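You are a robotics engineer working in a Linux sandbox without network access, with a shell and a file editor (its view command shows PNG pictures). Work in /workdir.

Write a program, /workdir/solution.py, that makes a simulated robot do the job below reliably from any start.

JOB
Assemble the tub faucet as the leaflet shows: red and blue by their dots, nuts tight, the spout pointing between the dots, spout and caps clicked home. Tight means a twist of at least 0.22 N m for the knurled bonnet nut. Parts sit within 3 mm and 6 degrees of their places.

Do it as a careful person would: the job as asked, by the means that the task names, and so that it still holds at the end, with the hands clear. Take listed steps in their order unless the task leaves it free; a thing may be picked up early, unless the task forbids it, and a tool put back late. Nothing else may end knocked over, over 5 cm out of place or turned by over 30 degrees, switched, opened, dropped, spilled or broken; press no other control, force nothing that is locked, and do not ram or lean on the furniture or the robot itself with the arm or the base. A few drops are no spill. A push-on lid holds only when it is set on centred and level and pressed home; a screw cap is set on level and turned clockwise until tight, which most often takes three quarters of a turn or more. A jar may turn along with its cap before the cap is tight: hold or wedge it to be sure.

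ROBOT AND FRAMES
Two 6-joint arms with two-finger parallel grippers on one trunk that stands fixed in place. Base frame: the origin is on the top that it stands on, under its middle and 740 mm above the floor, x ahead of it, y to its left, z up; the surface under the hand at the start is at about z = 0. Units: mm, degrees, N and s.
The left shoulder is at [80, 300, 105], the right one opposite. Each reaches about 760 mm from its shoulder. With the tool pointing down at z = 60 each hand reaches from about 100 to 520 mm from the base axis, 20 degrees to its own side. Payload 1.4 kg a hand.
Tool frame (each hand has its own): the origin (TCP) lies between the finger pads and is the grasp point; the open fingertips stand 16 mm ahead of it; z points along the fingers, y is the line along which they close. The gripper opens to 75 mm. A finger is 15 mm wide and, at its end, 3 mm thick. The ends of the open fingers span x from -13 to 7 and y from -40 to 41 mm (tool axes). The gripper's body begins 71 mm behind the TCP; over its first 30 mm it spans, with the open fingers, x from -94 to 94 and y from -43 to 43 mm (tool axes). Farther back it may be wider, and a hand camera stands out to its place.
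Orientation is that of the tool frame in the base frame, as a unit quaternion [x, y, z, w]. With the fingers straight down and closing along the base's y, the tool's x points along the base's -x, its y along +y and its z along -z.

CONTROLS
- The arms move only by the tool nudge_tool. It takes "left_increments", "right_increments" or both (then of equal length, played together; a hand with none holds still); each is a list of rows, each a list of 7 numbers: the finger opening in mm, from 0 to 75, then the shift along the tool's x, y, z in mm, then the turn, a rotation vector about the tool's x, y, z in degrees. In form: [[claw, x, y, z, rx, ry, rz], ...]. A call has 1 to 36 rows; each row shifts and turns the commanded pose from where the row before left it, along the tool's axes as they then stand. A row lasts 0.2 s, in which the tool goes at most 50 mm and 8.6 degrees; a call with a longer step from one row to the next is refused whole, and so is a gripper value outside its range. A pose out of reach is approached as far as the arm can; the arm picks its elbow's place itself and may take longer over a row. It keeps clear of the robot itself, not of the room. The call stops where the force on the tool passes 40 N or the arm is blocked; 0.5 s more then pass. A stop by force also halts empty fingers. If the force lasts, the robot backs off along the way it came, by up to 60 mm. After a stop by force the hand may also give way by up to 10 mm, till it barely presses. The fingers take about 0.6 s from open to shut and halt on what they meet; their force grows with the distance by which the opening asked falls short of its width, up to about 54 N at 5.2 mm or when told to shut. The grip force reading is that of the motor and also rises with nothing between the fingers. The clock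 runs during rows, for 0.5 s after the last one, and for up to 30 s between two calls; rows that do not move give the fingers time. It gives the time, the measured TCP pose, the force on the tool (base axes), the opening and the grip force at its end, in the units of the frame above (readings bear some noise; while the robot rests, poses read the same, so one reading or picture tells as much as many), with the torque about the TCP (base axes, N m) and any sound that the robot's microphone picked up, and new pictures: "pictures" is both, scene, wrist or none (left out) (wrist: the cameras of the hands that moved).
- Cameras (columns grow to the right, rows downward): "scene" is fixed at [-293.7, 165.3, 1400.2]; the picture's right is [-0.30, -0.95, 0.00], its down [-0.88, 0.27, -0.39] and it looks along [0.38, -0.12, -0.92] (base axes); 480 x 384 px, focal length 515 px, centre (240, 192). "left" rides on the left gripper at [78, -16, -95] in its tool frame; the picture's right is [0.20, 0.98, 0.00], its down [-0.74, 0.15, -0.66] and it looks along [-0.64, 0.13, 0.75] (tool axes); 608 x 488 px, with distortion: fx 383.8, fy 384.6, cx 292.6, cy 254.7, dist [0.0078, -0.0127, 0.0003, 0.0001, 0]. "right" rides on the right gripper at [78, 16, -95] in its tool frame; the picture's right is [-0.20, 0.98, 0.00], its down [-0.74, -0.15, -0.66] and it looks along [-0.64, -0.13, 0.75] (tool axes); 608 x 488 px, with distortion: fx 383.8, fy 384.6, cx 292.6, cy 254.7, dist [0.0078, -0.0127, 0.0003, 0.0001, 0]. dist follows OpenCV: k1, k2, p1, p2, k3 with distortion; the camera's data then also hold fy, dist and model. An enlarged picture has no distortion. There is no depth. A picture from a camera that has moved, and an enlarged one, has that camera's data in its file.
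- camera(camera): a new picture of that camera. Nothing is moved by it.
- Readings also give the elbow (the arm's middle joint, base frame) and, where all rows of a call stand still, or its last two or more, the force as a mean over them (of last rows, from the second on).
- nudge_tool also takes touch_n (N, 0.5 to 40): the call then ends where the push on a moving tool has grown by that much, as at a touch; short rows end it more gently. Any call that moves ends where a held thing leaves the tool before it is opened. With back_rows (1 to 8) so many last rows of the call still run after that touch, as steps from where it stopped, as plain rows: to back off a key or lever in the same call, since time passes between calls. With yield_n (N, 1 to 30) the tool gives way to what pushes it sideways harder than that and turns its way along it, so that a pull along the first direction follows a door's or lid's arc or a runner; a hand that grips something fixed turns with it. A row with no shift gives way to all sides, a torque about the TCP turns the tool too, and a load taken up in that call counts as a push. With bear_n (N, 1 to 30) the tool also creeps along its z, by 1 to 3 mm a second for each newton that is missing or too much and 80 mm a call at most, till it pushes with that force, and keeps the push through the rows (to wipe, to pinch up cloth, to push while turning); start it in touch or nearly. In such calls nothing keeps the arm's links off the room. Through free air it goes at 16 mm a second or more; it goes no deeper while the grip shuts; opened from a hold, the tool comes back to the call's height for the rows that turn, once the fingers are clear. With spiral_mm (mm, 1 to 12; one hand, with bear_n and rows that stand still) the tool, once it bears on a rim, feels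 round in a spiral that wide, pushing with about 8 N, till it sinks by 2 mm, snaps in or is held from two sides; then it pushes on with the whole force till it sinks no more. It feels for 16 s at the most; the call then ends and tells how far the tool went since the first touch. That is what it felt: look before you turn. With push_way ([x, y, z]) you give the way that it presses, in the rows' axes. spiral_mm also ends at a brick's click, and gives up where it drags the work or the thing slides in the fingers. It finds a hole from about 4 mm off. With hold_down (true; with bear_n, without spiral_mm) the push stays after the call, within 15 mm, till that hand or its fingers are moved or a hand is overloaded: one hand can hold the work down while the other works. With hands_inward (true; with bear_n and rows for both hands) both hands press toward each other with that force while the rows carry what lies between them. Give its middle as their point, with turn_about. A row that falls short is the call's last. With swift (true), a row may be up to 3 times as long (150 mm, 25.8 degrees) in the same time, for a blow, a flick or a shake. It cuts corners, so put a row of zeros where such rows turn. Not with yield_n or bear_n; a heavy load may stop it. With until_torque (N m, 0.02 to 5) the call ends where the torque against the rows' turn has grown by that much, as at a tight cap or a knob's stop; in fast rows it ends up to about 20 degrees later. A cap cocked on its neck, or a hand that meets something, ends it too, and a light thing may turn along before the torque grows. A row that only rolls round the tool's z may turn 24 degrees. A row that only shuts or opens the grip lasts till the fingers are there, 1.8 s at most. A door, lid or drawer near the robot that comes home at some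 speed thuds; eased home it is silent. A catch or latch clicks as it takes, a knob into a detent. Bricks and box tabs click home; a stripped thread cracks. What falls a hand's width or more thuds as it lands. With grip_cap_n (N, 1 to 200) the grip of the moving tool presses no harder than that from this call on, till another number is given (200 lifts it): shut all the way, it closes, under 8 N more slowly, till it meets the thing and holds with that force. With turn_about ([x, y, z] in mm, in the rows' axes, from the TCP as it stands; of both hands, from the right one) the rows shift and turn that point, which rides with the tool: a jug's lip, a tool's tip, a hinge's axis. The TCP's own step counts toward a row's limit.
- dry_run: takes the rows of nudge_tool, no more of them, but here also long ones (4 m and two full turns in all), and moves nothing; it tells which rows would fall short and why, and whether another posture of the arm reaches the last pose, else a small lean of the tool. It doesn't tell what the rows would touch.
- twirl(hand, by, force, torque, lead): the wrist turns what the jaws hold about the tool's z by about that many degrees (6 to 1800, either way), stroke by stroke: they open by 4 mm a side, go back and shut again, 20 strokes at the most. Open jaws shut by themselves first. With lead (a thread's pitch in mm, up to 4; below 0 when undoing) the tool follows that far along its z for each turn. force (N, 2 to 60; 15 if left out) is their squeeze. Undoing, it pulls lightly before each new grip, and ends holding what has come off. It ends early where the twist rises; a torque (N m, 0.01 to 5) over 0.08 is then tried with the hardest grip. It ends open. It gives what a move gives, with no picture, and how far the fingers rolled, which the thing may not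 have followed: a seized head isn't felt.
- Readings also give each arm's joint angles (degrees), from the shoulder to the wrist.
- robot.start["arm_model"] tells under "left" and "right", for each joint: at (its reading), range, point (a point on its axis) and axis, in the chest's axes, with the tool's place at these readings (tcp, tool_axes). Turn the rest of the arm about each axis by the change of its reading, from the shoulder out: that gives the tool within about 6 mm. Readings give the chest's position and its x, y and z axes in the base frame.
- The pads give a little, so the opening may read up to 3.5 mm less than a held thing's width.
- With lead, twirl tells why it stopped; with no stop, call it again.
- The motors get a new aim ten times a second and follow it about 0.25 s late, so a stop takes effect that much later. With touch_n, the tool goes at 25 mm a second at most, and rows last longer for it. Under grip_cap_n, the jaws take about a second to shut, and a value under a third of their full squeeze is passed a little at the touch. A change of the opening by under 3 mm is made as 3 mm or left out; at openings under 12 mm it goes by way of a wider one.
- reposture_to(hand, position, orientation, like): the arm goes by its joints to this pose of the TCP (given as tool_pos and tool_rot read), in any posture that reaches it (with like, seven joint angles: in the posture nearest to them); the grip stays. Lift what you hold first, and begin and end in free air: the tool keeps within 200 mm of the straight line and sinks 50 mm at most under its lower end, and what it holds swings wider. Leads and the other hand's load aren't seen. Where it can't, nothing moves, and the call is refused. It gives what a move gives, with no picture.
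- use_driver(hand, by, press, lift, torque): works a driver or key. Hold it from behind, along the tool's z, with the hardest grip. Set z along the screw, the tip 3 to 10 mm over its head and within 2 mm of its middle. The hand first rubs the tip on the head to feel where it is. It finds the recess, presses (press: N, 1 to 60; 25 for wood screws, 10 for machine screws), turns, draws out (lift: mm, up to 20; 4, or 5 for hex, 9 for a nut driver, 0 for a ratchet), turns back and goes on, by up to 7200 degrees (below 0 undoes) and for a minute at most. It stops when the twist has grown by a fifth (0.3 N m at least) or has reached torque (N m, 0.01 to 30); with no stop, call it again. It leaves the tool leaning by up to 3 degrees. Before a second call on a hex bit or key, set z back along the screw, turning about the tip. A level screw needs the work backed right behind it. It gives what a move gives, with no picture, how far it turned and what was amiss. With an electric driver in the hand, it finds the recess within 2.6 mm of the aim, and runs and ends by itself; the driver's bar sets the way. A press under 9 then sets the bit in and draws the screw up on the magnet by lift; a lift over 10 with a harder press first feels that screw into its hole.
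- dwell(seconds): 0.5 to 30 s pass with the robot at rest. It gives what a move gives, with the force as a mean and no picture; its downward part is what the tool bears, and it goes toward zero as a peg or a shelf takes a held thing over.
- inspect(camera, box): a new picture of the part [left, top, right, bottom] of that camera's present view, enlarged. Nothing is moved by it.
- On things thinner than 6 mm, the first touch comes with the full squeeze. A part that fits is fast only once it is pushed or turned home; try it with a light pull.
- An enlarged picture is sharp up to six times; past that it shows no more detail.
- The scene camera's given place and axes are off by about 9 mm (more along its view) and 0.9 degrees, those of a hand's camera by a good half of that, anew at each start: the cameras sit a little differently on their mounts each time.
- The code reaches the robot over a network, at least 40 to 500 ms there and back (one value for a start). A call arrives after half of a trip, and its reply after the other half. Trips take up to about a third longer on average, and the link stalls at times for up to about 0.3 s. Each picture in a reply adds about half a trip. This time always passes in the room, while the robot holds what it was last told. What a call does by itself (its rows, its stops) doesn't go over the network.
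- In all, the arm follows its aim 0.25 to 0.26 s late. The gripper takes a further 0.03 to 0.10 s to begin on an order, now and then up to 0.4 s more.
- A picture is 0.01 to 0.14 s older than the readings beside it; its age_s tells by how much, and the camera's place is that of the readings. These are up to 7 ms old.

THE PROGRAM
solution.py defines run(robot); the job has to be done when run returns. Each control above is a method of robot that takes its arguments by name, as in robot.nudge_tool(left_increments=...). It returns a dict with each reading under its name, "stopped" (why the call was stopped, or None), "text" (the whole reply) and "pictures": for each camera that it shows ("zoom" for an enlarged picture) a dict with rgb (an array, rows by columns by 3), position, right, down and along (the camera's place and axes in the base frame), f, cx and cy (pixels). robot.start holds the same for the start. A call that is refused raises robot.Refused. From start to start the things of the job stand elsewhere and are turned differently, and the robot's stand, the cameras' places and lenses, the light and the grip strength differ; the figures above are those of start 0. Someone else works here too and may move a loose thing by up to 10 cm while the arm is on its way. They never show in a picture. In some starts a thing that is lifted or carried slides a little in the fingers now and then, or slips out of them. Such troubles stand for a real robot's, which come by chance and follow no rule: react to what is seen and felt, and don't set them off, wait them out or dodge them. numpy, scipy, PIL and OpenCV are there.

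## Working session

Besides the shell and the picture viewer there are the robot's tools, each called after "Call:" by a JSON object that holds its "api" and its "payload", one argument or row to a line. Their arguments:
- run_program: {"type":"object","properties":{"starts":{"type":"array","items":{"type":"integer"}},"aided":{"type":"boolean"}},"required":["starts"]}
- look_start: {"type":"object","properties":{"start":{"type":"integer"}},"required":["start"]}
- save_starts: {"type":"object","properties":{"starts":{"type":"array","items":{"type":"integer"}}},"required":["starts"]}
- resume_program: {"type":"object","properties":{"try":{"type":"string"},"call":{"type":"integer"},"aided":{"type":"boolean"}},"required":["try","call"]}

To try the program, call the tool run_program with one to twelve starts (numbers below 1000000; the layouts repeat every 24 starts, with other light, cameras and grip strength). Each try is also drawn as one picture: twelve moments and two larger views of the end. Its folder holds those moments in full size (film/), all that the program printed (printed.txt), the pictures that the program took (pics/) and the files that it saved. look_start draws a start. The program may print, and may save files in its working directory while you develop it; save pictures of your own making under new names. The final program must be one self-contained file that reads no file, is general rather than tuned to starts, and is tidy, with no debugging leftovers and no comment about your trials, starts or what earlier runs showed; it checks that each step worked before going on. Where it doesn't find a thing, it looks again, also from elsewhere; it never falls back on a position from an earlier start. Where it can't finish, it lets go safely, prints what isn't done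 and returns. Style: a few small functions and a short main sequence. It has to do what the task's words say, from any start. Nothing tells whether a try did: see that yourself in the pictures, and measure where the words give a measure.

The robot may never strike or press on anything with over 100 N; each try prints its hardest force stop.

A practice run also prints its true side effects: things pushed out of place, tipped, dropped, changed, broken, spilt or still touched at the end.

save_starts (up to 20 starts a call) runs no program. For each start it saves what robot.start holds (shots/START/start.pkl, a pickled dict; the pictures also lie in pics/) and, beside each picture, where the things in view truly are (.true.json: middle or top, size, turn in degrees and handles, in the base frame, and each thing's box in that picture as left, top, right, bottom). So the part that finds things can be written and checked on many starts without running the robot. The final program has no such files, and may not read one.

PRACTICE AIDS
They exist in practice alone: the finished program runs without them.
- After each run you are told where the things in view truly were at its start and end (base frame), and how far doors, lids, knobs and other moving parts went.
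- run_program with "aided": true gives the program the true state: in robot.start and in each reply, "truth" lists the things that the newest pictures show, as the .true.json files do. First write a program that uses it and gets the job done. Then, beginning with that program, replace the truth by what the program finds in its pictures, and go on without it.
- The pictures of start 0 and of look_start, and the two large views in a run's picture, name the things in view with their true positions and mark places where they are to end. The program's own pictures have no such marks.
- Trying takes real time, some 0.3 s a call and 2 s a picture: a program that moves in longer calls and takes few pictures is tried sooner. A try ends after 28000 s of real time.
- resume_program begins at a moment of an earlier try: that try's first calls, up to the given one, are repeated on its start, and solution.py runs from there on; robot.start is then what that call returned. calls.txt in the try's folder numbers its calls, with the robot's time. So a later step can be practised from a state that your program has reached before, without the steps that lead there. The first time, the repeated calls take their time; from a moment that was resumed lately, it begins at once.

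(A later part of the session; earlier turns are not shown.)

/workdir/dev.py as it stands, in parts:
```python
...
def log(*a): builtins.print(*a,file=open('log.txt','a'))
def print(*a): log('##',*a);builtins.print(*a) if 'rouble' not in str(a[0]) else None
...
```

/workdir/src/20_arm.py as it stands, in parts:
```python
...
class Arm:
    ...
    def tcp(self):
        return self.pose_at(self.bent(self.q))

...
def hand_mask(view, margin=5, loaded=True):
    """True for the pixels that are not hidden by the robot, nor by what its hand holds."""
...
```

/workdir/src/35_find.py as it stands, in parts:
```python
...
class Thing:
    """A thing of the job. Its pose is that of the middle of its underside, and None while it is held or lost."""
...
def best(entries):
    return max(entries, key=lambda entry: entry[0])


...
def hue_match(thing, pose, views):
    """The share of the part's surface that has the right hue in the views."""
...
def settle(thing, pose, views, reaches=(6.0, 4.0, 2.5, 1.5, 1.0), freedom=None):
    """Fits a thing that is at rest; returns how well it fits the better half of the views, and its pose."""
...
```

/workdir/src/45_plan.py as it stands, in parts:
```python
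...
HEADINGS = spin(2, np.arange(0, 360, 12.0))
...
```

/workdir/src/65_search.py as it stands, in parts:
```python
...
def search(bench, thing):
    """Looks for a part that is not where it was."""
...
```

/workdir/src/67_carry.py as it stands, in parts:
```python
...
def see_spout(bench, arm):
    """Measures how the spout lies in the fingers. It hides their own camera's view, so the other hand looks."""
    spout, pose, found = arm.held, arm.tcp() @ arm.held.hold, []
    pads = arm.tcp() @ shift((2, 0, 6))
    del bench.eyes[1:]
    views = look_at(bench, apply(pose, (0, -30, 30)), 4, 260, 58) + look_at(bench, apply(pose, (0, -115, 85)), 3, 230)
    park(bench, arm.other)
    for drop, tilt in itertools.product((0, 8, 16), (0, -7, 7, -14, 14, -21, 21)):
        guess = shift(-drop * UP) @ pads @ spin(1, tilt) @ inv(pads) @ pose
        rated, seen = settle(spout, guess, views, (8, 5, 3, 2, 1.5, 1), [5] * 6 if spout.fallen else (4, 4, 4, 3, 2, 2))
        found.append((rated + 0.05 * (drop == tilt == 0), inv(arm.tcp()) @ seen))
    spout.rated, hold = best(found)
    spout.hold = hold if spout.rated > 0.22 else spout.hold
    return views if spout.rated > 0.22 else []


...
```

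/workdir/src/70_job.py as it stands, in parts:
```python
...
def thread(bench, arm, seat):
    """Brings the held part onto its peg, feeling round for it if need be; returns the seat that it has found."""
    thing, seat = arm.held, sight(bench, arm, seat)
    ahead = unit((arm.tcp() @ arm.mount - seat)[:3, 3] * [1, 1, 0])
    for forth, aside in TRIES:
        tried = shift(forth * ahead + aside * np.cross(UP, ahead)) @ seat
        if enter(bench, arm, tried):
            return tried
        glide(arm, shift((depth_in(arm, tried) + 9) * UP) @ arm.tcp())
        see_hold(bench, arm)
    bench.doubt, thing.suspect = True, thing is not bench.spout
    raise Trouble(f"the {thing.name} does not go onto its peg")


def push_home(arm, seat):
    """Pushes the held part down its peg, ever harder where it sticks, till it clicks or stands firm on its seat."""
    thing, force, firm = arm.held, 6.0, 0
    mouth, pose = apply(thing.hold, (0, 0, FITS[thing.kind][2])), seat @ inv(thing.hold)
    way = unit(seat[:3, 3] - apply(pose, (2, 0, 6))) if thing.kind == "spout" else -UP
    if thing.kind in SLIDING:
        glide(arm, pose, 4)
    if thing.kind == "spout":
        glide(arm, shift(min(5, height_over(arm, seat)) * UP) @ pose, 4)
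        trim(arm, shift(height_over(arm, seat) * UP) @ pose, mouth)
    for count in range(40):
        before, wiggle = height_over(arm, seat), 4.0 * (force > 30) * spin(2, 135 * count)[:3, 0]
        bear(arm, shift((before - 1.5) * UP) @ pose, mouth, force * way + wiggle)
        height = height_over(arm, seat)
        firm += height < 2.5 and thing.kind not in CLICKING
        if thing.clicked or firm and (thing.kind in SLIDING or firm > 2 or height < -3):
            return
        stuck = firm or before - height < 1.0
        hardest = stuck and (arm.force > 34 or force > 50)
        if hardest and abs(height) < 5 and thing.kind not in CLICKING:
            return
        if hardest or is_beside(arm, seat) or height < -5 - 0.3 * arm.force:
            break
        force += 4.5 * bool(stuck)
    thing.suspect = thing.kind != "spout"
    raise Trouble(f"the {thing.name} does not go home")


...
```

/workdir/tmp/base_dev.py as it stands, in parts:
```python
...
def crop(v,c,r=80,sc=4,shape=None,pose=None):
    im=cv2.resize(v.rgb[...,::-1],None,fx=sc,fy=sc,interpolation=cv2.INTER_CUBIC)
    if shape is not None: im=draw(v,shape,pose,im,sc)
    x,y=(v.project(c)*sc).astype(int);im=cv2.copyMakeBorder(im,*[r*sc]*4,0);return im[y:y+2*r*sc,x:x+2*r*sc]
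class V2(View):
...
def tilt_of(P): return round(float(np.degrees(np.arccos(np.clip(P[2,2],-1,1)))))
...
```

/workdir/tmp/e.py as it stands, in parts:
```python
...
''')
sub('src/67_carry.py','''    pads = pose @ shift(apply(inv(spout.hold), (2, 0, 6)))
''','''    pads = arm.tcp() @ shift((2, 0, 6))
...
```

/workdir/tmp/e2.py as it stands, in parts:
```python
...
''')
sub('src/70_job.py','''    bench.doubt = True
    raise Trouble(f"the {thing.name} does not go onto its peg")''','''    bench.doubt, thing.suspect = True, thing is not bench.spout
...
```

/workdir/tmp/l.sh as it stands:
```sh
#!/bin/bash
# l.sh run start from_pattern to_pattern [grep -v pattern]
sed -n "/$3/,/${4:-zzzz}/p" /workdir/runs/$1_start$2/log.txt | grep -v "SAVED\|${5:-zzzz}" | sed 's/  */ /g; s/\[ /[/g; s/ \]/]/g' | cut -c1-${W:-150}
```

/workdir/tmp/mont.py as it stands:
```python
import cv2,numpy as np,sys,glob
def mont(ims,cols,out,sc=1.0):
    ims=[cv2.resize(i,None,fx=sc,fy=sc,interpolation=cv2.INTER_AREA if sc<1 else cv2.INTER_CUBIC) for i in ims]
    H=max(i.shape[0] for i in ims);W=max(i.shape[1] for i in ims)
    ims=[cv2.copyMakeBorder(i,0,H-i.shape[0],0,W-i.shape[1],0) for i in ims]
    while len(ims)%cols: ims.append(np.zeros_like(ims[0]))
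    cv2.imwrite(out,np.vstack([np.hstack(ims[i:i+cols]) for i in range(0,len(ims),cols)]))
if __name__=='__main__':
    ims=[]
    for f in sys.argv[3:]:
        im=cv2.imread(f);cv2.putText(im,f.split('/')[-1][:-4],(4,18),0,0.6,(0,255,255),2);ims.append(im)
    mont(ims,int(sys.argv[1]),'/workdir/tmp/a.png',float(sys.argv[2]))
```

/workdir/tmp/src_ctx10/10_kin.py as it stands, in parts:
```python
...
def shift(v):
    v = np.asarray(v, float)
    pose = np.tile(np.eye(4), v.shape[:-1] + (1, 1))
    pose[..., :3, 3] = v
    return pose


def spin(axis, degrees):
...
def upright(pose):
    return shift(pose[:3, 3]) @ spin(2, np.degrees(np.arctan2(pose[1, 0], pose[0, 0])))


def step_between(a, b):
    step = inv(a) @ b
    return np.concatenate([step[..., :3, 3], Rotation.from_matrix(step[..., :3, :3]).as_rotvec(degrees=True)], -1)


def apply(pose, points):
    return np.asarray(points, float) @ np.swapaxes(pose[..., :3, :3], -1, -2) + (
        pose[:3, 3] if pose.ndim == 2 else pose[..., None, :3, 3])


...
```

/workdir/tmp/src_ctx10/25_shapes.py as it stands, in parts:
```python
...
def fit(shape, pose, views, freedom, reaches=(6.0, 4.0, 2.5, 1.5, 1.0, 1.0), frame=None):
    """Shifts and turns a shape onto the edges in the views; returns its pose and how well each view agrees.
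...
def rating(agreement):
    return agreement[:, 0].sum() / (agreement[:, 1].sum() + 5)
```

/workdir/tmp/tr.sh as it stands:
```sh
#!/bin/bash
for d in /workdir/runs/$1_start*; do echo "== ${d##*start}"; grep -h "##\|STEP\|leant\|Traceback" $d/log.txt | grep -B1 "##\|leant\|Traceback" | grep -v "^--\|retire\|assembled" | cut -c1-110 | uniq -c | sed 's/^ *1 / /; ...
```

Call:
{"api": "run_program", "payload": {
  "starts": [3,9,16,20,4,13],
  "aided": true
}}

```text
start 3: the program ran to its end; ended at 771 s after 274 calls; force stops 0; side effects: none; picture: runs/040_start3/film.png
truly, at the start (base frame, mm): faucet deck plate middle [330.0, 0.0, 43.0], turned -90.0 degrees; valve cover middle [484.0, -262.0, 21.0], turned 39.0 degrees; crystal knob middle [187.0, -170.0, 18.0], turned 117.0 degrees; valve cartridge middle [546.0, 341.0, 41.0], turned 9.0 degrees; valve cover middle [377.0, -239.0, 21.0], turned -168.0 degrees; crystal knob middle [226.0, 37.0, 18.0], turned 52.0 degrees; spout flange middle [459.0, 18.0, 6.0], turned -121.0 degrees; index cap middle [381.0, -426.0, 7.0], turned -72.0 degrees; knurled bonnet nut middle [249.0, -338.0, 11.0], turned -70.0 degrees; index cap middle [343.0, -334.0, 7.0], turned 123.0 degrees; arched spout middle [372.0, 330.0, 80.0], turned -90.0 degrees; diverter button middle [58.0, 95.0, 9.0], turned 144.0 degrees; spout holder middle [373.0, 330.0, 44.0], turned -90.0 degrees; leaflet middle [627.0, 71.0, 133.0], turned -85.0 degrees
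truly, at the end (base frame, mm): faucet deck plate middle [330.0, 0.0, 43.0], turned -90.0 degrees; valve cartridge middle [187.0, 414.0, 41.0], turned 148.0 degrees; valve cover middle [484.0, -262.0, 21.0], turned 39.0 degrees; crystal knob middle [187.0, -170.0, 18.0], turned 117.0 degrees; valve cartridge middle [546.0, 341.0, 41.0], turned 9.0 degrees; valve cover middle [377.0, -239.0, 21.0], turned -168.0 degrees; crystal knob middle [226.0, 37.0, 18.0], turned 52.0 degrees; spout flange middle [342.0, -1.0, 52.0], turned -139.0 degrees; knurled bonnet nut middle [157.0, -241.0, 11.0], turned 70.0 degrees; index cap middle [381.0, -426.0, 7.0], turned -72.0 degrees; knurled bonnet nut middle [249.0, -338.0, 11.0], turned -70.0 degrees; index cap middle [343.0, -334.0, 7.0], turned 123.0 degrees; arched spout middle [285.0, -1.0, 118.0], turned -90.0 degrees; diverter button middle [272.0, -1.0, 178.0], turned -39.0 degrees; spout holder middle [373.0, 330.0, 44.0], turned -90.0 degrees
ok True

start 9: the program ran to its end; ended at 756 s after 283 calls; force stops 0; side effects: none; picture: runs/040_start9/film.png
truly, at the start (base frame, mm): faucet deck plate middle [283.0, 110.0, 43.0], turned 177.0 degrees; valve cartridge middle [251.0, 358.0, 41.0], turned 19.0 degrees; valve cover middle [555.0, -164.0, 21.0], turned -115.0 degrees; crystal knob middle [264.0, 259.0, 18.0], turned 18.0 degrees; valve cover middle [131.0, -205.0, 21.0], turned 62.0 degrees; crystal knob middle [378.0, -219.0, 18.0], turned 78.0 degrees; spout flange middle [108.0, -61.0, 6.0], turned -22.0 degrees; knurled bonnet nut middle [222.0, -57.0, 11.0], turned -150.0 degrees; index cap middle [223.0, -135.0, 7.0], turned -71.0 degrees; knurled bonnet nut middle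 [290.0, -286.0, 11.0], turned -77.0 degrees; index cap middle [259.0, -203.0, 7.0], turned -39.0 degrees; arched spout middle [354.0, 519.0, 80.0], turned -94.0 degrees; diverter button middle [203.0, 546.0, 9.0], turned -155.0 degrees; spout holder middle [354.0, 519.0, 44.0], turned -94.0 degrees; leaflet middle [596.0, 117.0, 133.0], turned -91.0 degrees
truly, at the end (base frame, mm): faucet deck plate middle [283.0, 110.0, 43.0], turned 177.0 degrees; valve cartridge middle [251.0, 358.0, 41.0], turned 19.0 degrees; valve cover middle [555.0, -164.0, 21.0], turned -115.0 degrees; crystal knob middle [264.0, 259.0, 18.0], turned 18.0 degrees; valve cartridge middle [228.0, 434.0, 41.0], turned -88.0 degrees; valve cover middle [131.0, -205.0, 21.0], turned 62.0 degrees; crystal knob middle [378.0, -219.0, 18.0], turned 78.0 degrees; spout flange middle [282.0, 98.0, 52.0], turned -1.0 degrees; knurled bonnet nut middle [222.0, -57.0, 11.0], turned -150.0 degrees; index cap middle [223.0, -135.0, 7.0], turned -71.0 degrees; knurled bonnet nut middle [290.0, -286.0, 11.0], turned -77.0 degrees; index cap middle [259.0, -203.0, 7.0], turned -39.0 degrees; arched spout middle [285.0, 155.0, 118.0], turned 178.0 degrees; diverter button middle [285.0, 167.0, 178.0], turned 118.0 degrees; spout holder middle [354.0, 520.0, 44.0], turned -94.0 degrees
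ok True

start 16: the program ran to its end; ended at 713 s after 272 calls; force stops 0; side effects: none; picture: runs/040_start16/film.png
truly, at the start (base frame, mm): faucet deck plate middle [309.0, 224.0, 43.0], turned -89.0 degrees; valve cartridge middle [175.0, 126.0, 41.0], turned 155.0 degrees; crystal knob middle [247.0, -283.0, 18.0], turned 177.0 degrees; valve cartridge middle [508.0, 415.0, 41.0], turned 20.0 degrees; valve cover middle [444.0, -188.0, 21.0], turned 169.0 degrees; crystal knob middle [171.0, -162.0, 18.0], turned 160.0 degrees; spout flange middle [189.0, 54.0, 6.0], turned 118.0 degrees; knurled bonnet nut middle [178.0, -46.0, 11.0], turned -74.0 degrees; index cap middle [300.0, -184.0, 7.0], turned -57.0 degrees; knurled bonnet nut middle [446.0, -103.0, 11.0], turned -109.0 degrees; index cap middle [265.0, -60.0, 7.0], turned 5.0 degrees; arched spout middle [339.0, 571.0, 80.0], turned -93.0 degrees; diverter button middle [447.0, 304.0, 9.0], turned 145.0 degrees; leaflet middle [642.0, 196.0, 133.0], turned -91.0 degrees; spout holder middle [339.0, 571.0, 44.0], turned -93.0 degrees
truly, at the end (base frame, mm): faucet deck plate middle [309.0, 224.0, 43.0], turned -89.0 degrees; valve cover middle [346.0, -59.0, 21.0], turned 34.0 degrees; crystal knob middle [247.0, -283.0, 18.0], turned 177.0 degrees; valve cartridge middle [508.0, 415.0, 41.0], turned 20.0 degrees; valve cover middle [444.0, -188.0, 21.0], turned 169.0 degrees; crystal knob middle [171.0, -162.0, 18.0], turned 160.0 degrees; spout flange middle [320.0, 225.0, 52.0], turned -177.0 degrees; knurled bonnet nut middle [178.0, -46.0, 11.0], turned -74.0 degrees; index cap middle [300.0, -184.0, 7.0], turned -57.0 degrees; knurled bonnet nut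 middle [446.0, -103.0, 11.0], turned -109.0 degrees; index cap middle [265.0, -60.0, 7.0], turned 5.0 degrees; arched spout middle [263.0, 223.0, 118.0], turned -89.0 degrees; diverter button middle [251.0, 223.0, 178.0], turned 131.0 degrees; spout holder middle [339.0, 571.0, 44.0], turned -93.0 degrees
ok True

start 20: the program ran to its end; ended at 976 s after 309 calls; force stops 0; side effects: none; picture: runs/040_start20/film.png
truly, at the start (base frame, mm): faucet deck plate middle [336.0, -165.0, 43.0], turned -96.0 degrees; valve cartridge middle [372.0, 258.0, 41.0], turned -165.0 degrees; valve cover middle [476.0, -359.0, 21.0], turned 126.0 degrees; crystal knob middle [317.0, -577.0, 18.0], turned -86.0 degrees; valve cartridge middle [103.0, -141.0, 41.0], turned 10.0 degrees; valve cover middle [606.0, -512.0, 21.0], turned 14.0 degrees; crystal knob middle [350.0, -697.0, 18.0], turned 48.0 degrees; spout flange middle [345.0, -425.0, 6.0], turned 156.0 degrees; knurled bonnet nut middle [180.0, -334.0, 11.0], turned -107.0 degrees; index cap middle [143.0, -607.0, 7.0], turned -111.0 degrees; knurled bonnet nut middle [389.0, -568.0, 11.0], turned 176.0 degrees; arched spout middle [372.0, 130.0, 80.0], turned -90.0 degrees; diverter button middle [224.0, -196.0, 9.0], turned -19.0 degrees; spout holder middle [373.0, 130.0, 44.0], turned -90.0 degrees
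truly, at the end (base frame, mm): faucet deck plate middle [337.0, -165.0, 43.0], turned -96.0 degrees; valve cartridge middle [372.0, 258.0, 41.0], turned -165.0 degrees; valve cover middle [476.0, -359.0, 21.0], turned 126.0 degrees; crystal knob middle [317.0, -577.0, 18.0], turned -86.0 degrees; valve cartridge middle [103.0, -141.0, 41.0], turned 10.0 degrees; valve cover middle [606.0, -512.0, 21.0], turned 14.0 degrees; crystal knob middle [350.0, -697.0, 18.0], turned 48.0 degrees; spout flange middle [348.0, -167.0, 52.0], turned -147.0 degrees; knurled bonnet nut middle [180.0, -334.0, 11.0], turned -107.0 degrees; knurled bonnet nut middle [389.0, -568.0, 11.0], turned 176.0 degrees; index cap middle [362.0, -513.0, 7.0], turned 36.0 degrees; arched spout middle [291.0, -162.0, 118.0], turned -94.0 degrees; diverter button middle [279.0, -161.0, 178.0], turned 117.0 degrees; spout holder middle [372.0, 129.0, 44.0], turned -90.0 degrees
ok True

start 4: the program ran to its end; ended at 1072 s after 370 calls; force stops 0; side effects: none; picture: runs/040_start4/film.png
truly, at the start (base frame, mm): faucet deck plate middle [355.0, 11.0, 43.0], turned 92.0 degrees; valve cartridge middle [214.0, 220.0, 41.0], turned 88.0 degrees; valve cover middle [173.0, -40.0, 21.0], turned 137.0 degrees; crystal knob middle [44.0, -127.0, 18.0], turned -15.0 degrees; valve cartridge middle [361.0, 242.0, 41.0], turned -175.0 degrees; valve cover middle [581.0, -285.0, 21.0], turned -172.0 degrees; crystal knob middle [160.0, 124.0, 18.0], turned 101.0 degrees; spout flange middle [287.0, -382.0, 6.0], turned -101.0 degrees; index cap middle [261.0, -290.0, 7.0], turned -23.0 degrees; knurled bonnet nut middle [425.0, -237.0, 11.0], turned -92.0 degrees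; index cap middle [355.0, -254.0, 7.0], turned 62.0 degrees; arched spout middle [353.0, 415.0, 80.0], turned -70.0 degrees; diverter button middle [210.0, 307.0, 9.0], turned 96.0 degrees; spout holder middle [354.0, 415.0, 44.0], turned -70.0 degrees; leaflet middle [617.0, 103.0, 133.0], turned -86.0 degrees
truly, at the end (base frame, mm): faucet deck plate middle [355.0, 11.0, 43.0], turned 92.0 degrees; valve cartridge middle [214.0, 220.0, 41.0], turned 88.0 degrees; valve cover middle [173.0, -40.0, 21.0], turned 137.0 degrees; valve cartridge middle [361.0, 242.0, 41.0], turned -175.0 degrees; valve cover middle [581.0, -285.0, 21.0], turned -172.0 degrees; crystal knob middle [160.0, 124.0, 18.0], turned 101.0 degrees; spout flange middle [343.0, 11.0, 52.0], turned 2.0 degrees; knurled bonnet nut middle [250.0, -129.0, 11.0], turned -142.0 degrees; index cap middle [261.0, -290.0, 7.0], turned -23.0 degrees; knurled bonnet nut middle [425.0, -237.0, 11.0], turned -92.0 degrees; arched spout middle [401.0, 11.0, 118.0], turned 91.0 degrees; diverter button middle [413.0, 11.0, 178.0], turned 43.0 degrees; spout holder middle [354.0, 415.0, 44.0], turned -70.0 degrees
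ok True

start 13: the program ran to its end; ended at 1962 s after 647 calls; force stops 0; side effects: none; picture: runs/040_start13/film.png
truly, at the start (base frame, mm): faucet deck plate middle [290.0, 274.0, 43.0], turned -44.0 degrees; valve cover middle [524.0, -49.0, 21.0], turned -174.0 degrees; crystal knob middle [322.0, -99.0, 18.0], turned 9.0 degrees; valve cover middle [94.0, -99.0, 21.0], turned 165.0 degrees; crystal knob middle [215.0, -14.0, 18.0], turned -75.0 degrees; spout flange middle [427.0, 6.0, 6.0], turned -12.0 degrees; knurled bonnet nut middle [283.0, 63.0, 11.0], turned 60.0 degrees; index cap middle [152.0, -12.0, 7.0], turned -84.0 degrees; knurled bonnet nut middle [412.0, -78.0, 11.0], turned -111.0 degrees; index cap middle [217.0, 67.0, 7.0], turned -108.0 degrees; arched spout middle [372.0, 630.0, 80.0], turned -90.0 degrees; leaflet middle [632.0, 416.0, 133.0], turned -96.0 degrees; spout holder middle [373.0, 630.0, 44.0], turned -90.0 degrees
truly, at the end (base frame, mm): faucet deck plate middle [290.0, 274.0, 43.0], turned -44.0 degrees; valve cartridge middle [216.0, 482.0, 41.0], turned -29.0 degrees; valve cover middle [524.0, -49.0, 21.0], turned -174.0 degrees; crystal knob middle [322.0, -99.0, 18.0], turned 9.0 degrees; valve cartridge middle [491.0, 697.0, 41.0], turned 88.0 degrees; valve cover middle [94.0, -99.0, 21.0], turned 165.0 degrees; crystal knob middle [215.0, -14.0, 18.0], turned -75.0 degrees; spout flange middle [297.0, 283.0, 52.0], turned 15.0 degrees; knurled bonnet nut middle [283.0, 63.0, 11.0], turned 60.0 degrees; index cap middle [152.0, -12.0, 7.0], turned -84.0 degrees; knurled bonnet nut middle [412.0, -78.0, 11.0], turned -111.0 degrees; index cap middle [217.0, 67.0, 7.0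], turned -108.0 degrees; arched spout middle [236.0, 288.0, 125.0], turned -97.0 degrees; diverter button middle [339.0, 495.0, 9.0], turned -175.0 degrees; spout holder middle [372.0, 630.0, 44.0], turned -90.0 degrees
a look is left out: the right arm finds no free way
a look is left out: the right arm finds no free way
ok False
```

```bash
cd /workdir; tmp/tr.sh 040; for s in 3 9 16 20 4; do echo == $s; grep -B2 -A1 "pop" runs/040_start$s/log.txt | sed 's/  */ /g' | cut -c1-130; done;  W=190 tmp/l.sh 040 13 "STEP put_on_spout" "zzz" "looked" | head -70
```

```text
== 13
 STEP put_spout_on_spout
  the spout does not point between the dots
      4  the spout does not go home
 ## a look is left out: the right arm finds no free way
  the spout does not go home
 ## a look is left out: the right arm finds no free way
  the spout does not go home
 ## ok False
== 16
 STEP put_spout_on_spout
  the spout does not point between the dots
 ## ok True
== 20
 STEP put_on_flange
  the flange is no longer where it was
 STEP put_spout_on_spout
  the spout does not point between the dots
 ## ok True
== 3
 STEP put_spout_on_spout
  the spout does not point between the dots
 ## ok True
== 4
 STEP put_spout_on_spout
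  the spout does not point between the dots
 ## ok True
== 9
 STEP put_spout_on_spout
  the spout does not point between the dots
 ## ok True
== 3
 [181] bear 14 [343.6 0.1 58.6] miss [ 0.6 0.2 -0.7] F [-4.4, 3.9, -22.4] -0.02 w 33.5
 [182] bear 17 [343.4 -0.1 59.2] miss [ 0.4 -0. -0.1] F [-3.5, 4.6, -23.6] -0.06 w 33.5
 ! 183 nudge_tool ['heard: pop']
 [183] bear 20 [357.7 -12.8 93.9] miss [ 14.7 -12.6 34.6] F [0.1, -1.3, -5.4] 0.0 w 33.5
== 9
 [183] bear 14 [282.1 97.3 59.5] miss [ 0. 0.5 -1.2] F [-3.1, 1.5, -20.4] 0.09 w 33.1
 [184] bear 17 [282.6 97.6 59.6] miss [ 0.5 0.8 -1.1] F [-2.5, 1.8, -22.6] 0.1 w 33.1
 ! 185 nudge_tool ['heard: pop']
 [185] bear 20 [283.5 94.2 80.2] miss [ 1.5 -2.6 19.5] F [0.3, 1.1, -4.1] 0.03 w 33.1
== 16
 [171] bear 14 [318.8 225.5 57.1] miss [-0.7 0.4 -1.6] F [-1.5, -0.2, -19.8] -0.13 w 33.2
 [172] bear 17 [318.9 225.5 57.2] miss [-0.7 0.3 -1.4] F [-1.0, 0.5, -22.8] -0.07 w 33.2
 ! 173 nudge_tool ['heard: pop']
 [173] bear 20 [322.2 224.4 78.7] miss [ 2.7 -0.7 20.1] F [0.0, 0.3, -3.7] -0.01 w 33.2
== 20
 [203] bear 14 [ 347.9 -167.6 59.1] miss [-0.1 -0.3 -1.6] F [-1.1, -0.5, -18.9] 0.04 w 33.2
 [204] bear 17 [ 347.7 -167.1 59.3] miss [-0.3 0.2 -1.4] F [-1.7, 0.2, -22.8] 0.02 w 33.2
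 ! 205 nudge_tool ['heard: pop']
 [205] bear 20 [ 351.9 -165.2 88. ] miss [ 3.8 2.1 27.4] F [-0.7, -0.5, -4.5] -0.02 w 33.2
== 4
 [261] bear 14 [343.1 10.6 58.3] miss [-0.1 -0.3 -0.6] F [0.8, 2.9, -21.5] -0.07 w 36.4
 [262] bear 17 [343.5 10.8 58.6] miss [ 0.4 0. -0.3] F [-1.3, 2.4, -22.0] 0.03 w 36.4
 ! 263 nudge_tool ['heard: pop']
 [263] bear 20 [351.9 1.8 91.4] miss [ 8.8 -9. 32.5] F [0.6, -0.2, -5.2] 0.01 w 36.4
STEP put_on_spout
 plan spout left lean 32.0 at [431.4 630.6 18.5] relay None
 [79] settle 0.56 moved [0.7 0.3 0.6] 0.1 err [2.7 1.2 -0.9] yaw -90.2 -90.0
 lifted [373.3 629.8 114.1] -90.3 0.8 w 38.5 ([370.0, 628.0, 115.0], [53.0, 176.0], 1, -90.0) ([372.0, 630.0, 44.0], [0.0, 87.0], 0, -90.0)
 [108] inhand 0.42 [263.3 237.9 161.6] tilt 2.1 tcp in part 85.9 w 38.5 err [1.3 2.9 -1.4] true tilt 1 yaw -35.3 -34.0
 sight [299.2 283.6 56.1] moved [0.6 -0.1] aside [-2. -1.1] rated [0.28, 0.25, 0.18, 0.21, 0.3]
 [132] inhand 0.47 [269.3 233.5 140.8] tilt 1.0 tcp in part 85.2 w 38.5 err [0.3 1.5 1.8] true tilt 3 yaw -30.7 -31.0
 [132] enter True depth 3.9 [299.6 282.4 80.8] miss [0.4 -1.2 24.7] F [-2.5, -0.6, 2.5] -0.01 w 38.5
 [141] bear 6 [298.4 282.4 58.1] miss [-0.8 -1.2 -0.6] F [-2.4, 0.0, 3.9] 0.02 w 38.5
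 [142] bear 6 [298.5 281.4 57.2] miss [-0.8 -2.2 0.6] F [-0.9, -3.3, 5.4] 0.01 w 38.5
 [143] bear 11 [298.5 282.1 56.8] miss [-0.8 -1.4 1.1] F [-2.0, -2.1, 11.2] 0.02 w 38.5
 [144] bear 15 [298.4 282.6 56.6] miss [-0.8 -1. 1.4] F [-3.9, -2.9, 16.2] 0.0 w 38.5
 [145] bear 20 [298. 282.9 55.3] miss [-1.2 -0.7 0.2] F [-3.4, -3.2, 19.9] 0.03 w 38.5
 ! 146 nudge_tool ['heard: snap']
 [146] bear 20 [297.5 286.1 54.7] miss [-1.8 2.5 0.9] F [-1.4, -0.4, 15.7] 0.01 w 38.5
 left spout [265.5 236.7 117.] -35.2 truth ([264.0, 236.0, 118.0], [57.0, 178.0], 0, -36.0)
STEP put_spout_on_spout
## trouble: the spout does not point between the dots
 plan spout left lean 8.0 at [298.6 283.7 57.] relay None
 [164] settle 0.58 moved [0. 1.2 0.9] -0.1 err [1. 2.2 -0.1] yaw -35.8 -36.0
 [173] bear 8 [296.9 285. 57.8] miss [-0.4 0.4 -1.9] F [-1.7, -1.4, -15.1] 0.04 w 33.0
 [174] bear 11 [296.9 284.1 57.9] miss [-0.4 -0.5 -1.8] F [-1.1, -1.1, -15.4] 0.03 w 33.0
 [175] bear 14 [296.7 284.6 58.1] miss [-0.6 -0. -1.6] F [-1.5, -1.2, -21.1] 0.06 w 33.0
 [176] bear 17 [296.9 284.1 58.1] miss [-0.5 -0.5 -1.6] F [-3.4, 0.9, -22.9] 0.0 w 33.0
 ! 177 nudge_tool ['heard: pop']
 [177] bear 20 [299.8 284.3 81.2] miss [2.4 -0.3 21.5] F [-0.1, -1.3, -5.8] -0.02 w 33.2
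 lifted [264. 240.1 153.9] -37.1 0.6 w 33.0 ([265.0, 238.0, 154.0], [93.0, 214.0], 1, -36.0) ([372.0, 630.0, 44.0], [0.0, 87.0], 0, -90.0)
 [200] inhand 0.37 [260.5 243.8 160.8] tilt 3.2 tcp in part 56.9 w 33.0 err [1.5 3.8 -1.2] true tilt 0 yaw -42.9 -43.0
 sight [300.4 283.3 53.5] moved [1.8 -0.4] aside [2.2 -1.1] rated [0.24, 0.25, 0.18, 0.18, 0.33]
 [226] inhand 0.37 [263.7 240.4 138.4] tilt 1.7 tcp in part 56.0 w 33.0 err [1.7 2.4 0.4] true tilt 4 yaw -42.1 -44.0
 [226] enter True depth 5.5 [301.1 281.6 76.7] miss [0.7 -1.7 23.2] F [-0.7, -0.4, -2.8] 0.04 w 33.0
 [228] bear 6 [300.4 282.4 59.9] miss [0. -0.8 1.5] F [-1.3, 1.3, 5.0] 0.08 w 33.0
 [229] bear 10 [300.4 282.5 59.8] miss [0. -0.8 1.4] F [-2.8, 1.5, 9.8] 0.18 w 33.0
 [230] bear 15 [300.6 282.4 59.6] miss [0.2 -0.9 1.3] F [-1.7, 1.4, 13.1] 0.27 w 33.0
 [231] bear 19 [300.7 282.8 59.2] miss [0.3 -0.5 1.1] F [-1.4, -1.0, 20.6] 0.17 w 33.0
 [232] bear 24 [300.6 282.7 58.9] miss [0.3 -0.6 1.2] F [-2.2, 1.8, 23.5] 0.27 w 33.0
 [233] bear 28 [298.7 283.2 55.4] miss [-1.7 -0.1 -2.] F [-3.4, 0.3, 25.7] 0.21 w 33.0
 [234] bear 28 [299.8 282.9 57.1] miss [-0.5 -0.4 3.2] F [-2.1, 0.6, 25.6] 0.17 w 33.0
 [235] bear 33 [299.1 282.8 55.4] miss [-1.3 -0.5 -0.2] F [-3.4, 3.4, 26.3] 0.32 w 33.0
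 [236] bear 33 [301.9 282.9 54.1] miss [1.5 -0.4 0.2] F [-5.9, 0.6, 27.5] 0.18 w 33.0
 [237] bear 33 [298.7 285.2 53.4] miss [-1.7 1.9 0.7] F [-4.8, 0.6, 27.2] 0.41 w 33.0
 [238] bear 37 [298.7 282.4 52.3] miss [-1.7 -0.9 0.5] F [-2.5, 4.4, 31.9] 0.05 w 33.0
 [239] bear 38 [301.9 284.1 53.9] miss [1.5 0.8 3.1] F [-10.3, 1.8, 32.9] 0.25 w 33.0
## trouble: the spout does not go home
 [264] inhand 0.39 [260.2 242.4 162.1] tilt 0.5 tcp in part 54.6 w 33.0 err [1.2 2.4 1.1] true tilt 5 yaw -43.4 -45.0
 sight [299.7 282.2 54.4] moved [1.1 -1.5] aside [1.5 0.6] rated [0.25, 0.24, 0.17, 0.18, 0.35]
 [288] inhand 0.39 [263.6 238.5 137.8] tilt 1.6 tcp in part 55.3 w 33.0 err [1.6 1.5 1.8] true tilt 6 yaw -42.0 -44.0
 [288] enter True depth 6.3 [300.5 281.2 76.8] miss [0.7 -1. 22.4] F [0.5, -1.0, -1.6] 0.01 w 33.0
 [297] bear 6 [299.6 281.5 63.1] miss [-0.1 -0.7 1.9] F [-4.8, 4.4, 3.2] 0.09 w 33.2
 [298] bear 10 [300.3 281.2 62.3] miss [0.6 -1. 0.6] F [1.7, -0.9, 8.1] 0.04 w 33.2
 [299] bear 15 [300.1 280.9 62.2] miss [0.4 -1.4 1.4] F [-4.1, 3.2, 13.4] 0.38 w 33.2
 [300] bear 20 [300.3 280.8 61.9] miss [0.5 -1.5 1.2] F [-3.5, 1.9, 18.5] 0.37 w 33.2
 [301] bear 24 [299.9 281. 60.2] miss [0.2 -1.2 -0.2] F [-2.3, 2.2, 22.7] 0.4 w 33.2
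 [302] bear 24 [300.3 281. 60.7] miss [0.6 -1.2 2.] F [-1.6, 0.7, 22.0] 0.24 w 33.2
 [303] bear 29 [300. 281.7 58.5] miss [0.3 -0.5 -0.7] F [-7.0, 2.4, 21.5] 0.45 w 33.2
 [304] bear 29 [299.9 281.6 58.9] miss [0.2 -0.6 1.9] F [-1.4, 0.9, 25.0] 0.29 w 33.2
 [305] bear 33 [301.4 280.9 57.1] miss [1.6 -1.3 -0.3] F [-10.9, 3.8, 25.3] 0.5 w 33.2
 [306] bear 33 [297.7 282.5 54.5] miss [-2. 0.3 -1.2] F [0.5, -3.0, 27.5] 0.12 w 33.2
 [307] bear 33 [300.3 280.1 55.5] miss [0.6 -2.1 2.6] F [-9.5, 7.7, 27.9] 0.49 w 33.2
 [308] bear 38 [299.6 281.7 53.6] miss [-0.2 -0.5 -0.5] F [-5.4, -2.8, 35.7] 0.32 w 33.2
 [309] bear 38 [297.1 282.2 53.5] miss [-2.6 0. 1.5] F [-1.7, 4.0, 37.3] 0.36 w 33.2
## trouble: the spout does not go home
 [341] inhand 0.39 [259.8 243.4 162.3] tilt 1.2 tcp in part 54.3 w 33.2 err [0.8 1.4 2.3] true tilt 6 yaw -44.0 -46.0
 sight [299.1 282.1 57.1] moved [0.5 -1.7] aside [0.5 2.] rated [0.24, 0.24, 0.18, 0.22, 0.26]
 [367] inhand 0.40 [261.6 240.3 142.] tilt 1.5 tcp in part 54.9 w 33.2 err [1.6 1.3 2.] true tilt 6 yaw -43.7 -46.0
 [367] enter True depth 5.1 [299.8 281.3 80.6] miss [0.7 -0.8 23.5] F [-0.2, 0.3, -3.0] 0.0 w 33.2
 [376] bear 6 [300.1 282.4 63.1] miss [1. 0.4 1.5] F [-3.2, 3.3, 2.9] -0.07 w 33.2
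 [377] bear 10 [300.2 282.4 62.3] miss [1.1 0.3 0.7] F [1.3, 0.0, 10.7] 0.06 w 33.2
 [378] bear 15 [300. 282.4 62.1] miss [0.9 0.3 1.3] F [-2.4, 2.1, 13.9] 0.28 w 33.2
 [379] bear 20 [300.2 282. 61.8] miss [1.1 -0.1 1.1] F [-1.6, 2.8, 20.2] 0.34 w 33.2
```

```bash
cd /workdir; rm -rf runs/040_start*/pics; ls runs/040_start13/views | grep hold | grep 0288; cat > tmp/m9.py <<'E'
exec(open('/workdir/tmp/base_dev.py').read())
V=[V2(g) for g in sorted(glob.glob('/workdir/runs/040_start13/views/0288_hold*'))]
for v in V: v.room=hand_mask(v)
P=V[0].part;sp=Thing('spout')
print([t for t in V[0].truth if t['name']=='arched spout'])
R=[(settle(sp,P@shift((0,0,55))@spin(0,a)@spin(1,c)@shift((0,0,-55)),V,(5,3,2,1.5,1),(4,4,4,3,3,2)),a,c) for a in(-6,0,6) for c in(-6,0,6)]
for (r,p),a,c in R: print(a,c,round(r,3),step_between(upright(p),p)[3:],tilt_of(p))
p=best([r[0] for r in R])[1]
cv2.imwrite('/workdir/tmp/a.png',np.vstack([np.hstack([crop(v,apply(P,(0,-50,55)),130,2,sp.shape,Q)[:,40:-40] for v in (V[0],V[2],V[4])]) for Q in (P,p)]))
E
python3 tmp/m9.py
```

```text
0288_hold1_spout.pkl
0288_hold2_spout.pkl
0288_hold3_spout.pkl
0288_hold4_spout.pkl
0288_hold5_spout.pkl
0288_hold6_spout.pkl
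0288_hold_spout.pkl
[{'name': 'arched spout', 'centre': [262.0, 237.0, 136.0], 'size': [40.0, 155.0, 120.0], 'yaw': -44.0, 'tilt': 6, 'foot_top_z': [73.0, 200.0]}]
-6 -6 0.227 [-7.02 -4.2  -0.26] 8
-6 0 0.238 [-6.57  0.91  0.05] 7
-6 6 0.216 [-6.55  6.02  0.34] 9
0 -6 0.256 [-1.31 -3.77 -0.04] 4
0 0 0.346 [-1.1   0.86  0.01] 1
0 6 0.366 [-1.04  5.72  0.05] 6
6 -6 0.248 [ 5.27 -3.62  0.17] 6
6 0 0.298 [ 4.8   1.14 -0.05] 5
6 6 0.236 [ 4.35  7.1  -0.27] 8
```

View /workdir/tmp/a.png

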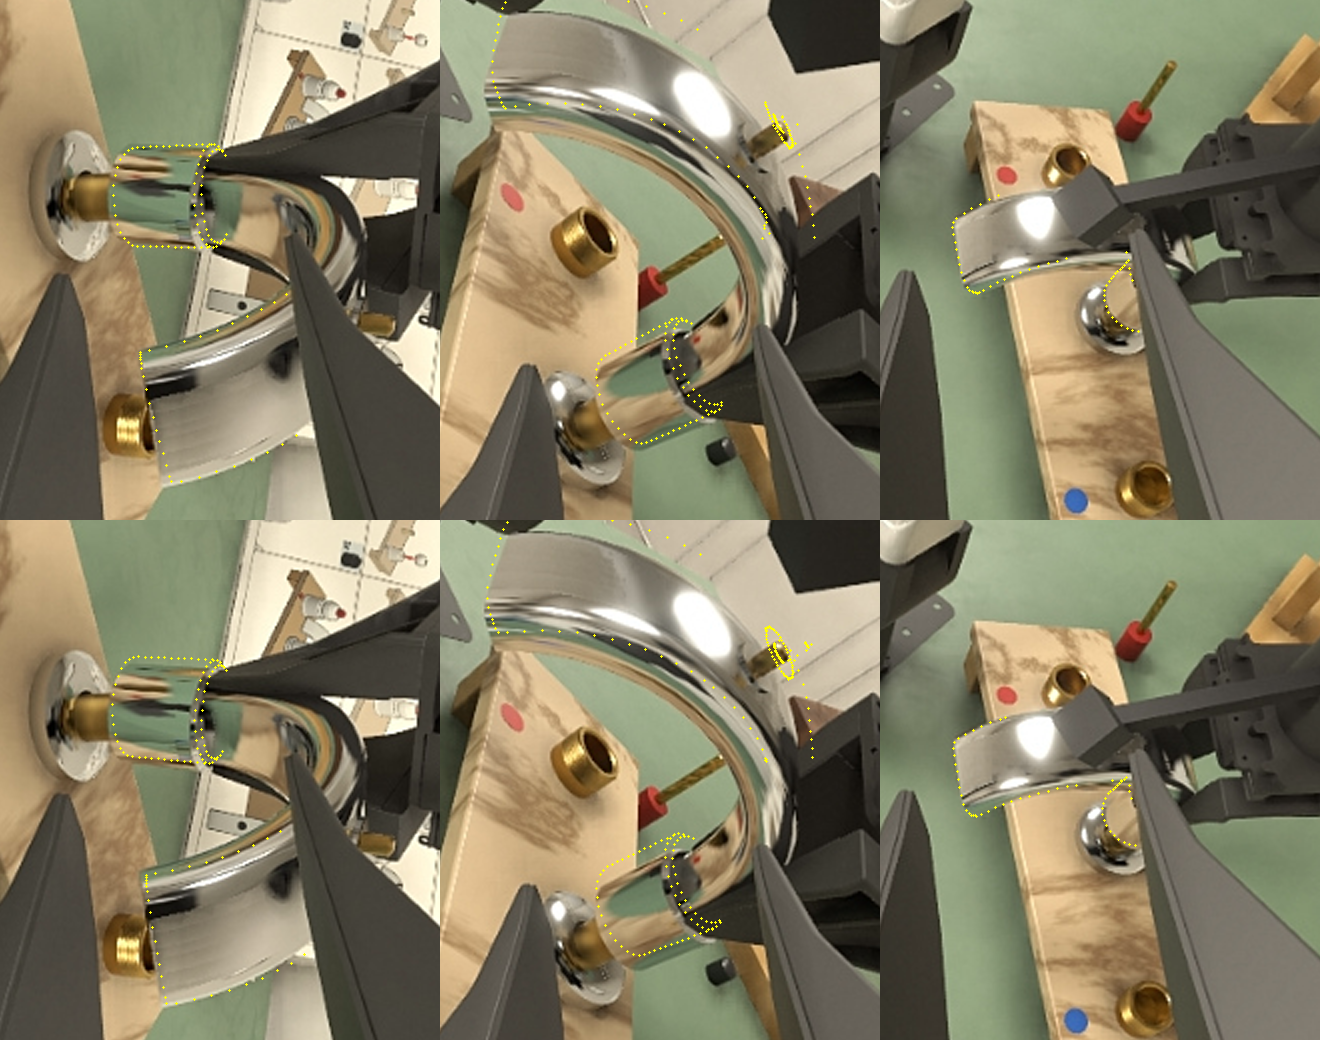

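```bash
cd /workdir; cat > tmp/m10.py <<'E'
import glob,re
R=[]
for d in sorted(glob.glob('/workdir/runs/0[34]*_start*/log.txt')):
    L=open(d).read().split('\n');cur=None
    for l in L:
        m=re.match(r' plan (\S+) \S+ lean (\S+)',l)
        if m: cur=dict(lean=m[2],F=0,tt=[]) if m[1]=='spout' else None
        if not cur: continue
        m=re.search(r'inhand.*tilt (\S+) tcp in part (\S+) w (\S+) .*true tilt (\d+)',l)
        if m: cur.update(z=float(m[2]),w=float(m[3]));cur['tt'].append(int(m[4]));cur['F']=0
        m=re.search(r'bear (\d+) ',l)
        if m and 'w' in cur: cur['F']=max(cur['F'],int(m[1]))
        if ('snap' in l or 'not go home' in l) and 'w' in cur: R.append((cur['z'],cur['w'],cur['lean'],cur['tt'][-2:],cur['F'],'snap' in l,d[14:26]));cur=None
for r in sorted(R): print(f"{r[0]:.0f} w{r[1]:.0f} l{float(r[2]):.0f} t{r[3]} F{r[4]}{'' if r[5] else ' FAIL '+r[6]}".replace(', ',','),end=' | ')
E
python3 tmp/m10.py
```

```text
53 w37 l24 t[2,2] F15 | 53 w33 l8 t[1,3] F10 | 53 w36 l16 t[1,1] F15 | 53 w33 l8 t[1,4] F15 | 54 w37 l24 t[1,1] F15 | 54 w33 l8 t[1,3] F15 | 54 w36 l8 t[1,1] F10 | 54 w33 l16 t[2,1] F24 | 54 w33 l16 t[3,4] F10 | 54 w33 l8 t[1,3] F15 | 54 w33 l8 t[1,1] F15 | 54 w33 l8 t[2,2] F15 | 54 w36 l8 t[1,3] F11 | 54 w33 l0 t[1,2] F15 | 54 w34 l16 t[0,3] F15 | 54 w33 l16 t[0,1] F15 | 54 w33 l16 t[1,1] F15 | 54 w34 l16 t[1,2] F10 | 54 w33 l0 t[0,2] F10 | 54 w33 l8 t[0,2] F15 | 55 w33 l8 t[2,1] F15 | 55 w33 l8 t[3,2] F33 FAIL 030_start46/ | 55 w34 l16 t[1,1] F10 | 55 w36 l8 t[0,2] F15 | 55 w36 l8 t[1,3] F11 | 55 w33 l8 t[1,2] F15 | 55 w36 l8 t[1,0] F15 | 55 w36 l16 t[1,4] F10 | 55 w33 l16 t[1,3] F20 | 55 w34 l16 t[0,1] F15 | 55 w33 l8 t[1,1] F10 | 55 w33 l16 t[1,3] F15 | 55 w34 l16 t[0,1] F15 | 56 w33 l0 t[1,2] F10 | 56 w33 l-20 t[3,3] F10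 | 56 w33 l16 t[3,3] F33 | 56 w33 l16 t[2,2] F15 | 56 w34 l16 t[0,2] F15 | 56 w34 l16 t[1,1] F15 | 56 w34 l16 t[1,1] F11 | 56 w33 l8 t[0,4] F38 FAIL 040_start13/ | 56 w34 l16 t[0,1] F11 | 56 w34 l0 t[1,0] F15 | 56 w33 l8 t[1,2] F10 | 56 w33 l8 t[0,2] F15 | 56 w37 l24 t[3,1] F33 | 56 w33 l16 t[3,2] F11 | 57 w33 l16 t[1,3] F10 | 57 w33 l0 t[1,2] F15 | 57 w33 l0 t[0,2] F15 | 57 w34 l16 t[0,1] F15 | 58 w34 l16 t[2,2] F15 | 58 w34 l16 t[0,3] F24 | 67 w37 l52 t[3,1] F15 | 82 w38 l42 t[1,4] F15 | 84 w38 l32 t[1,1] F10 | 85 w38 l32 t[1,3] F20 | 93 w39 l52 t[0,3] F20 | 94 w39 l52 t[2,3] F15 | 94 w39 l52 t[0,3] F20 | 94 w40 l52 t[0,2] F20 | 
```

```bash
cd /workdir; cat > tmp/m11.py <<'E'
exec(open('/workdir/tmp/base_dev.py').read())
sp=Thing('spout');E=[]
tl=lambda P:np.degrees(np.arccos(P[2,2]))
for f in sorted(glob.glob('/workdir/runs/0[34][09]_start*/views/*_hold6_spout.pkl'))[int(sys.argv[1])::2]:
    V=[V2(g) for g in sorted(glob.glob(f.replace('hold6_','hold*_')))]
    for v in V: v.room=hand_mask(v)
    P=V[0].part;t=[t for t in V[0].truth if t['name']=='arched spout']
    if not t: continue
    t=t[0]
    R=[settle(sp,P@shift((0,0,55))@spin(1,c)@shift((0,0,-55)),V,(3,2,1.5,1,1,1),(4,4,4,3,3,3)) for c in(0,-2.5,2.5,-5,5)]
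    B=best(R);yaw=lambda P:round((np.degrees(np.arctan2(P[1,0],P[0,0]))-t['yaw']+180)%360-180,1)
    E.append((tl(P)-t['tilt'],tl(B[1])-t['tilt'],yaw(P),yaw(B[1])))
    print(f[14:26],t['tilt'],round(tl(P),1),round(tl(B[1]),1),'yaw',yaw(P),yaw(B[1]),np.round([R[0][0],B[0]],3))
print(np.sqrt((np.array(E)**2).mean(0)))
E
python3 tmp/m11.py 0 > tmp/o0 & python3 tmp/m11.py 1 > tmp/o1; wait; cat tmp/o0 | tail -22; tail -1 tmp/o1
```

```text
039_start76/ 5 5.9 6.0 yaw -0.5 -0.5 [0.37 0.37]
039_start76/ 1 1.1 1.8 yaw -0.4 -0.2 [0.33 0.34]
040_start13/ 1 2.1 1.9 yaw -1.3 -0.9 [0.38 0.43]
040_start13/ 0 3.2 2.0 yaw 0.1 -0.6 [0.31 0.41]
040_start13/ 5 0.5 3.3 yaw 1.6 1.2 [0.34 0.39]
040_start13/ 6 1.2 3.3 yaw 2.0 2.0 [0.36 0.36]
040_start13/ 5 0.2 5.0 yaw 2.2 2.1 [0.33 0.34]
040_start13/ 6 1.0 3.9 yaw 1.9 1.5 [0.33 0.35]
040_start13/ 5 1.2 4.7 yaw 2.0 0.3 [0.32 0.39]
040_start16/ 1 2.0 1.9 yaw 2.8 3.4 [0.27 0.28]
040_start16/ 0 0.7 1.8 yaw 1.3 0.4 [0.26 0.27]
040_start20/ 0 2.8 0.9 yaw 0.3 -0.5 [0.34 0.35]
040_start20/ 1 1.5 1.2 yaw -0.2 0.5 [0.3  0.33]
040_start3/v 0 2.2 2.1 yaw -0.8 -0.4 [0.45 0.45]
040_start3/v 2 1.6 1.6 yaw 1.0 1.1 [0.47 0.47]
040_start4/v 1 1.1 4.3 yaw 0.2 1.2 [0.24 0.24]
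040_start4/v 4 5.7 5.6 yaw 0.1 0.0 [0.31 0.32]
040_start4/v 0 0.2 0.5 yaw 0.7 -0.0 [0.36 0.36]
040_start4/v 4 2.0 2.5 yaw 2.1 2.3 [0.41 0.42]
040_start9/v 2 2.4 1.6 yaw -2.2 -2.1 [0.37 0.37]
040_start9/v 2 2.6 1.7 yaw -0.5 -0.2 [0.37 0.39]
[2.35 1.9  1.52 1.53]
[2.17 1.45 1.21 1.2 ]
```

```bash
cd /workdir; python3 - <<'E'
import sys;sys.path.insert(0,'/workdir/tmp');from ed import *
sub('src/67_carry.py',"""        found.append((rated + 0.05 * (drop == tilt == 0), inv(arm.tcp()) @ seen))
    spout.rated, hold = best(found)
    spout.hold = hold if spout.rated > 0.22 else spout.hold
""","""        found.append((rated + 0.05 * (drop == tilt == 0), seen))
    rolled = pads @ spin(0, np.linspace(-5, 5, 5)) @ inv(pads) @ best(found)[1]
    spout.rated, seen = best([settle(spout, guess, views, (3, 2, 1.5, 1, 1), (4, 4, 4, 3, 3, 3)) for guess in rolled])
    spout.hold = inv(arm.tcp()) @ seen if spout.rated > 0.2 else spout.hold
""")
sub('src/67_carry.py',"return views if spout.rated > 0.22 else []","return views if spout.rated > 0.2 else []")
sub('src/70_job.py',"""    thing.suspect = thing.kind != "spout"
""","""    thing.suspect = True
""")
E
cat > tmp/m12.py <<'E'
exec(open('/workdir/tmp/base_dev.py').read())
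th=Thing('cover','blue');I=[]
for f in sorted(glob.glob('/workdir/runs/037_start69/views/*rest_cover.pkl'))[-7:]:
    v=V2(f);P=v.part
    r,p=best([settle(th,shift(a)@P,[v]) for a in (np.zeros(3),*8*HEADINGS[::5,:3,0])])
    _,ag=fit(th.shape,p,[v],(1.5,1.5,0,0,0,0),(2.5,1.5,1),v.pose)
    print(f[-20:],round(r,2),p[:3,3],round(rating(ag),2),round(hue_match(th,p,[v]),2))
    v2=V2(f);v2.rgb=np.uint8([[0,0,0],[0,160,0],[255,0,0],[0,0,255],[255,160,0],[200,200,200],[70,70,70]])[v.hues]
    I.append(np.vstack([crop(v,apply(p,(0,0,20)),100,1,th.shape,p),crop(v2,apply(p,(0,0,20)),100,1)]))
cv2.imwrite('/workdir/tmp/a.png',np.hstack(I))
E
python3 tmp/m12.py
```

```text
/0443_rest_cover.pkl 0.41 [ 541.31 -293.27    1.22] 0.48 0.85
/0470_rest_cover.pkl 0.03 [ 522.16 -166.01   -0.56] 0.13 0.27
/0494_rest_cover.pkl 0.17 [ 542.36 -215.54   -2.72] 0.19 0.9
/0518_rest_cover.pkl 0.17 [ 541.92 -215.36   -2.72] 0.19 0.92
/0548_rest_cover.pkl 0.17 [ 541.34 -218.4    -3.13] 0.2 0.82
/0572_rest_cover.pkl 0.21 [ 540.97 -215.83   -2.18] 0.24 0.9
/0593_rest_cover.pkl 0.34 [345.18 -62.04  -0.44] 0.5 0.68
```

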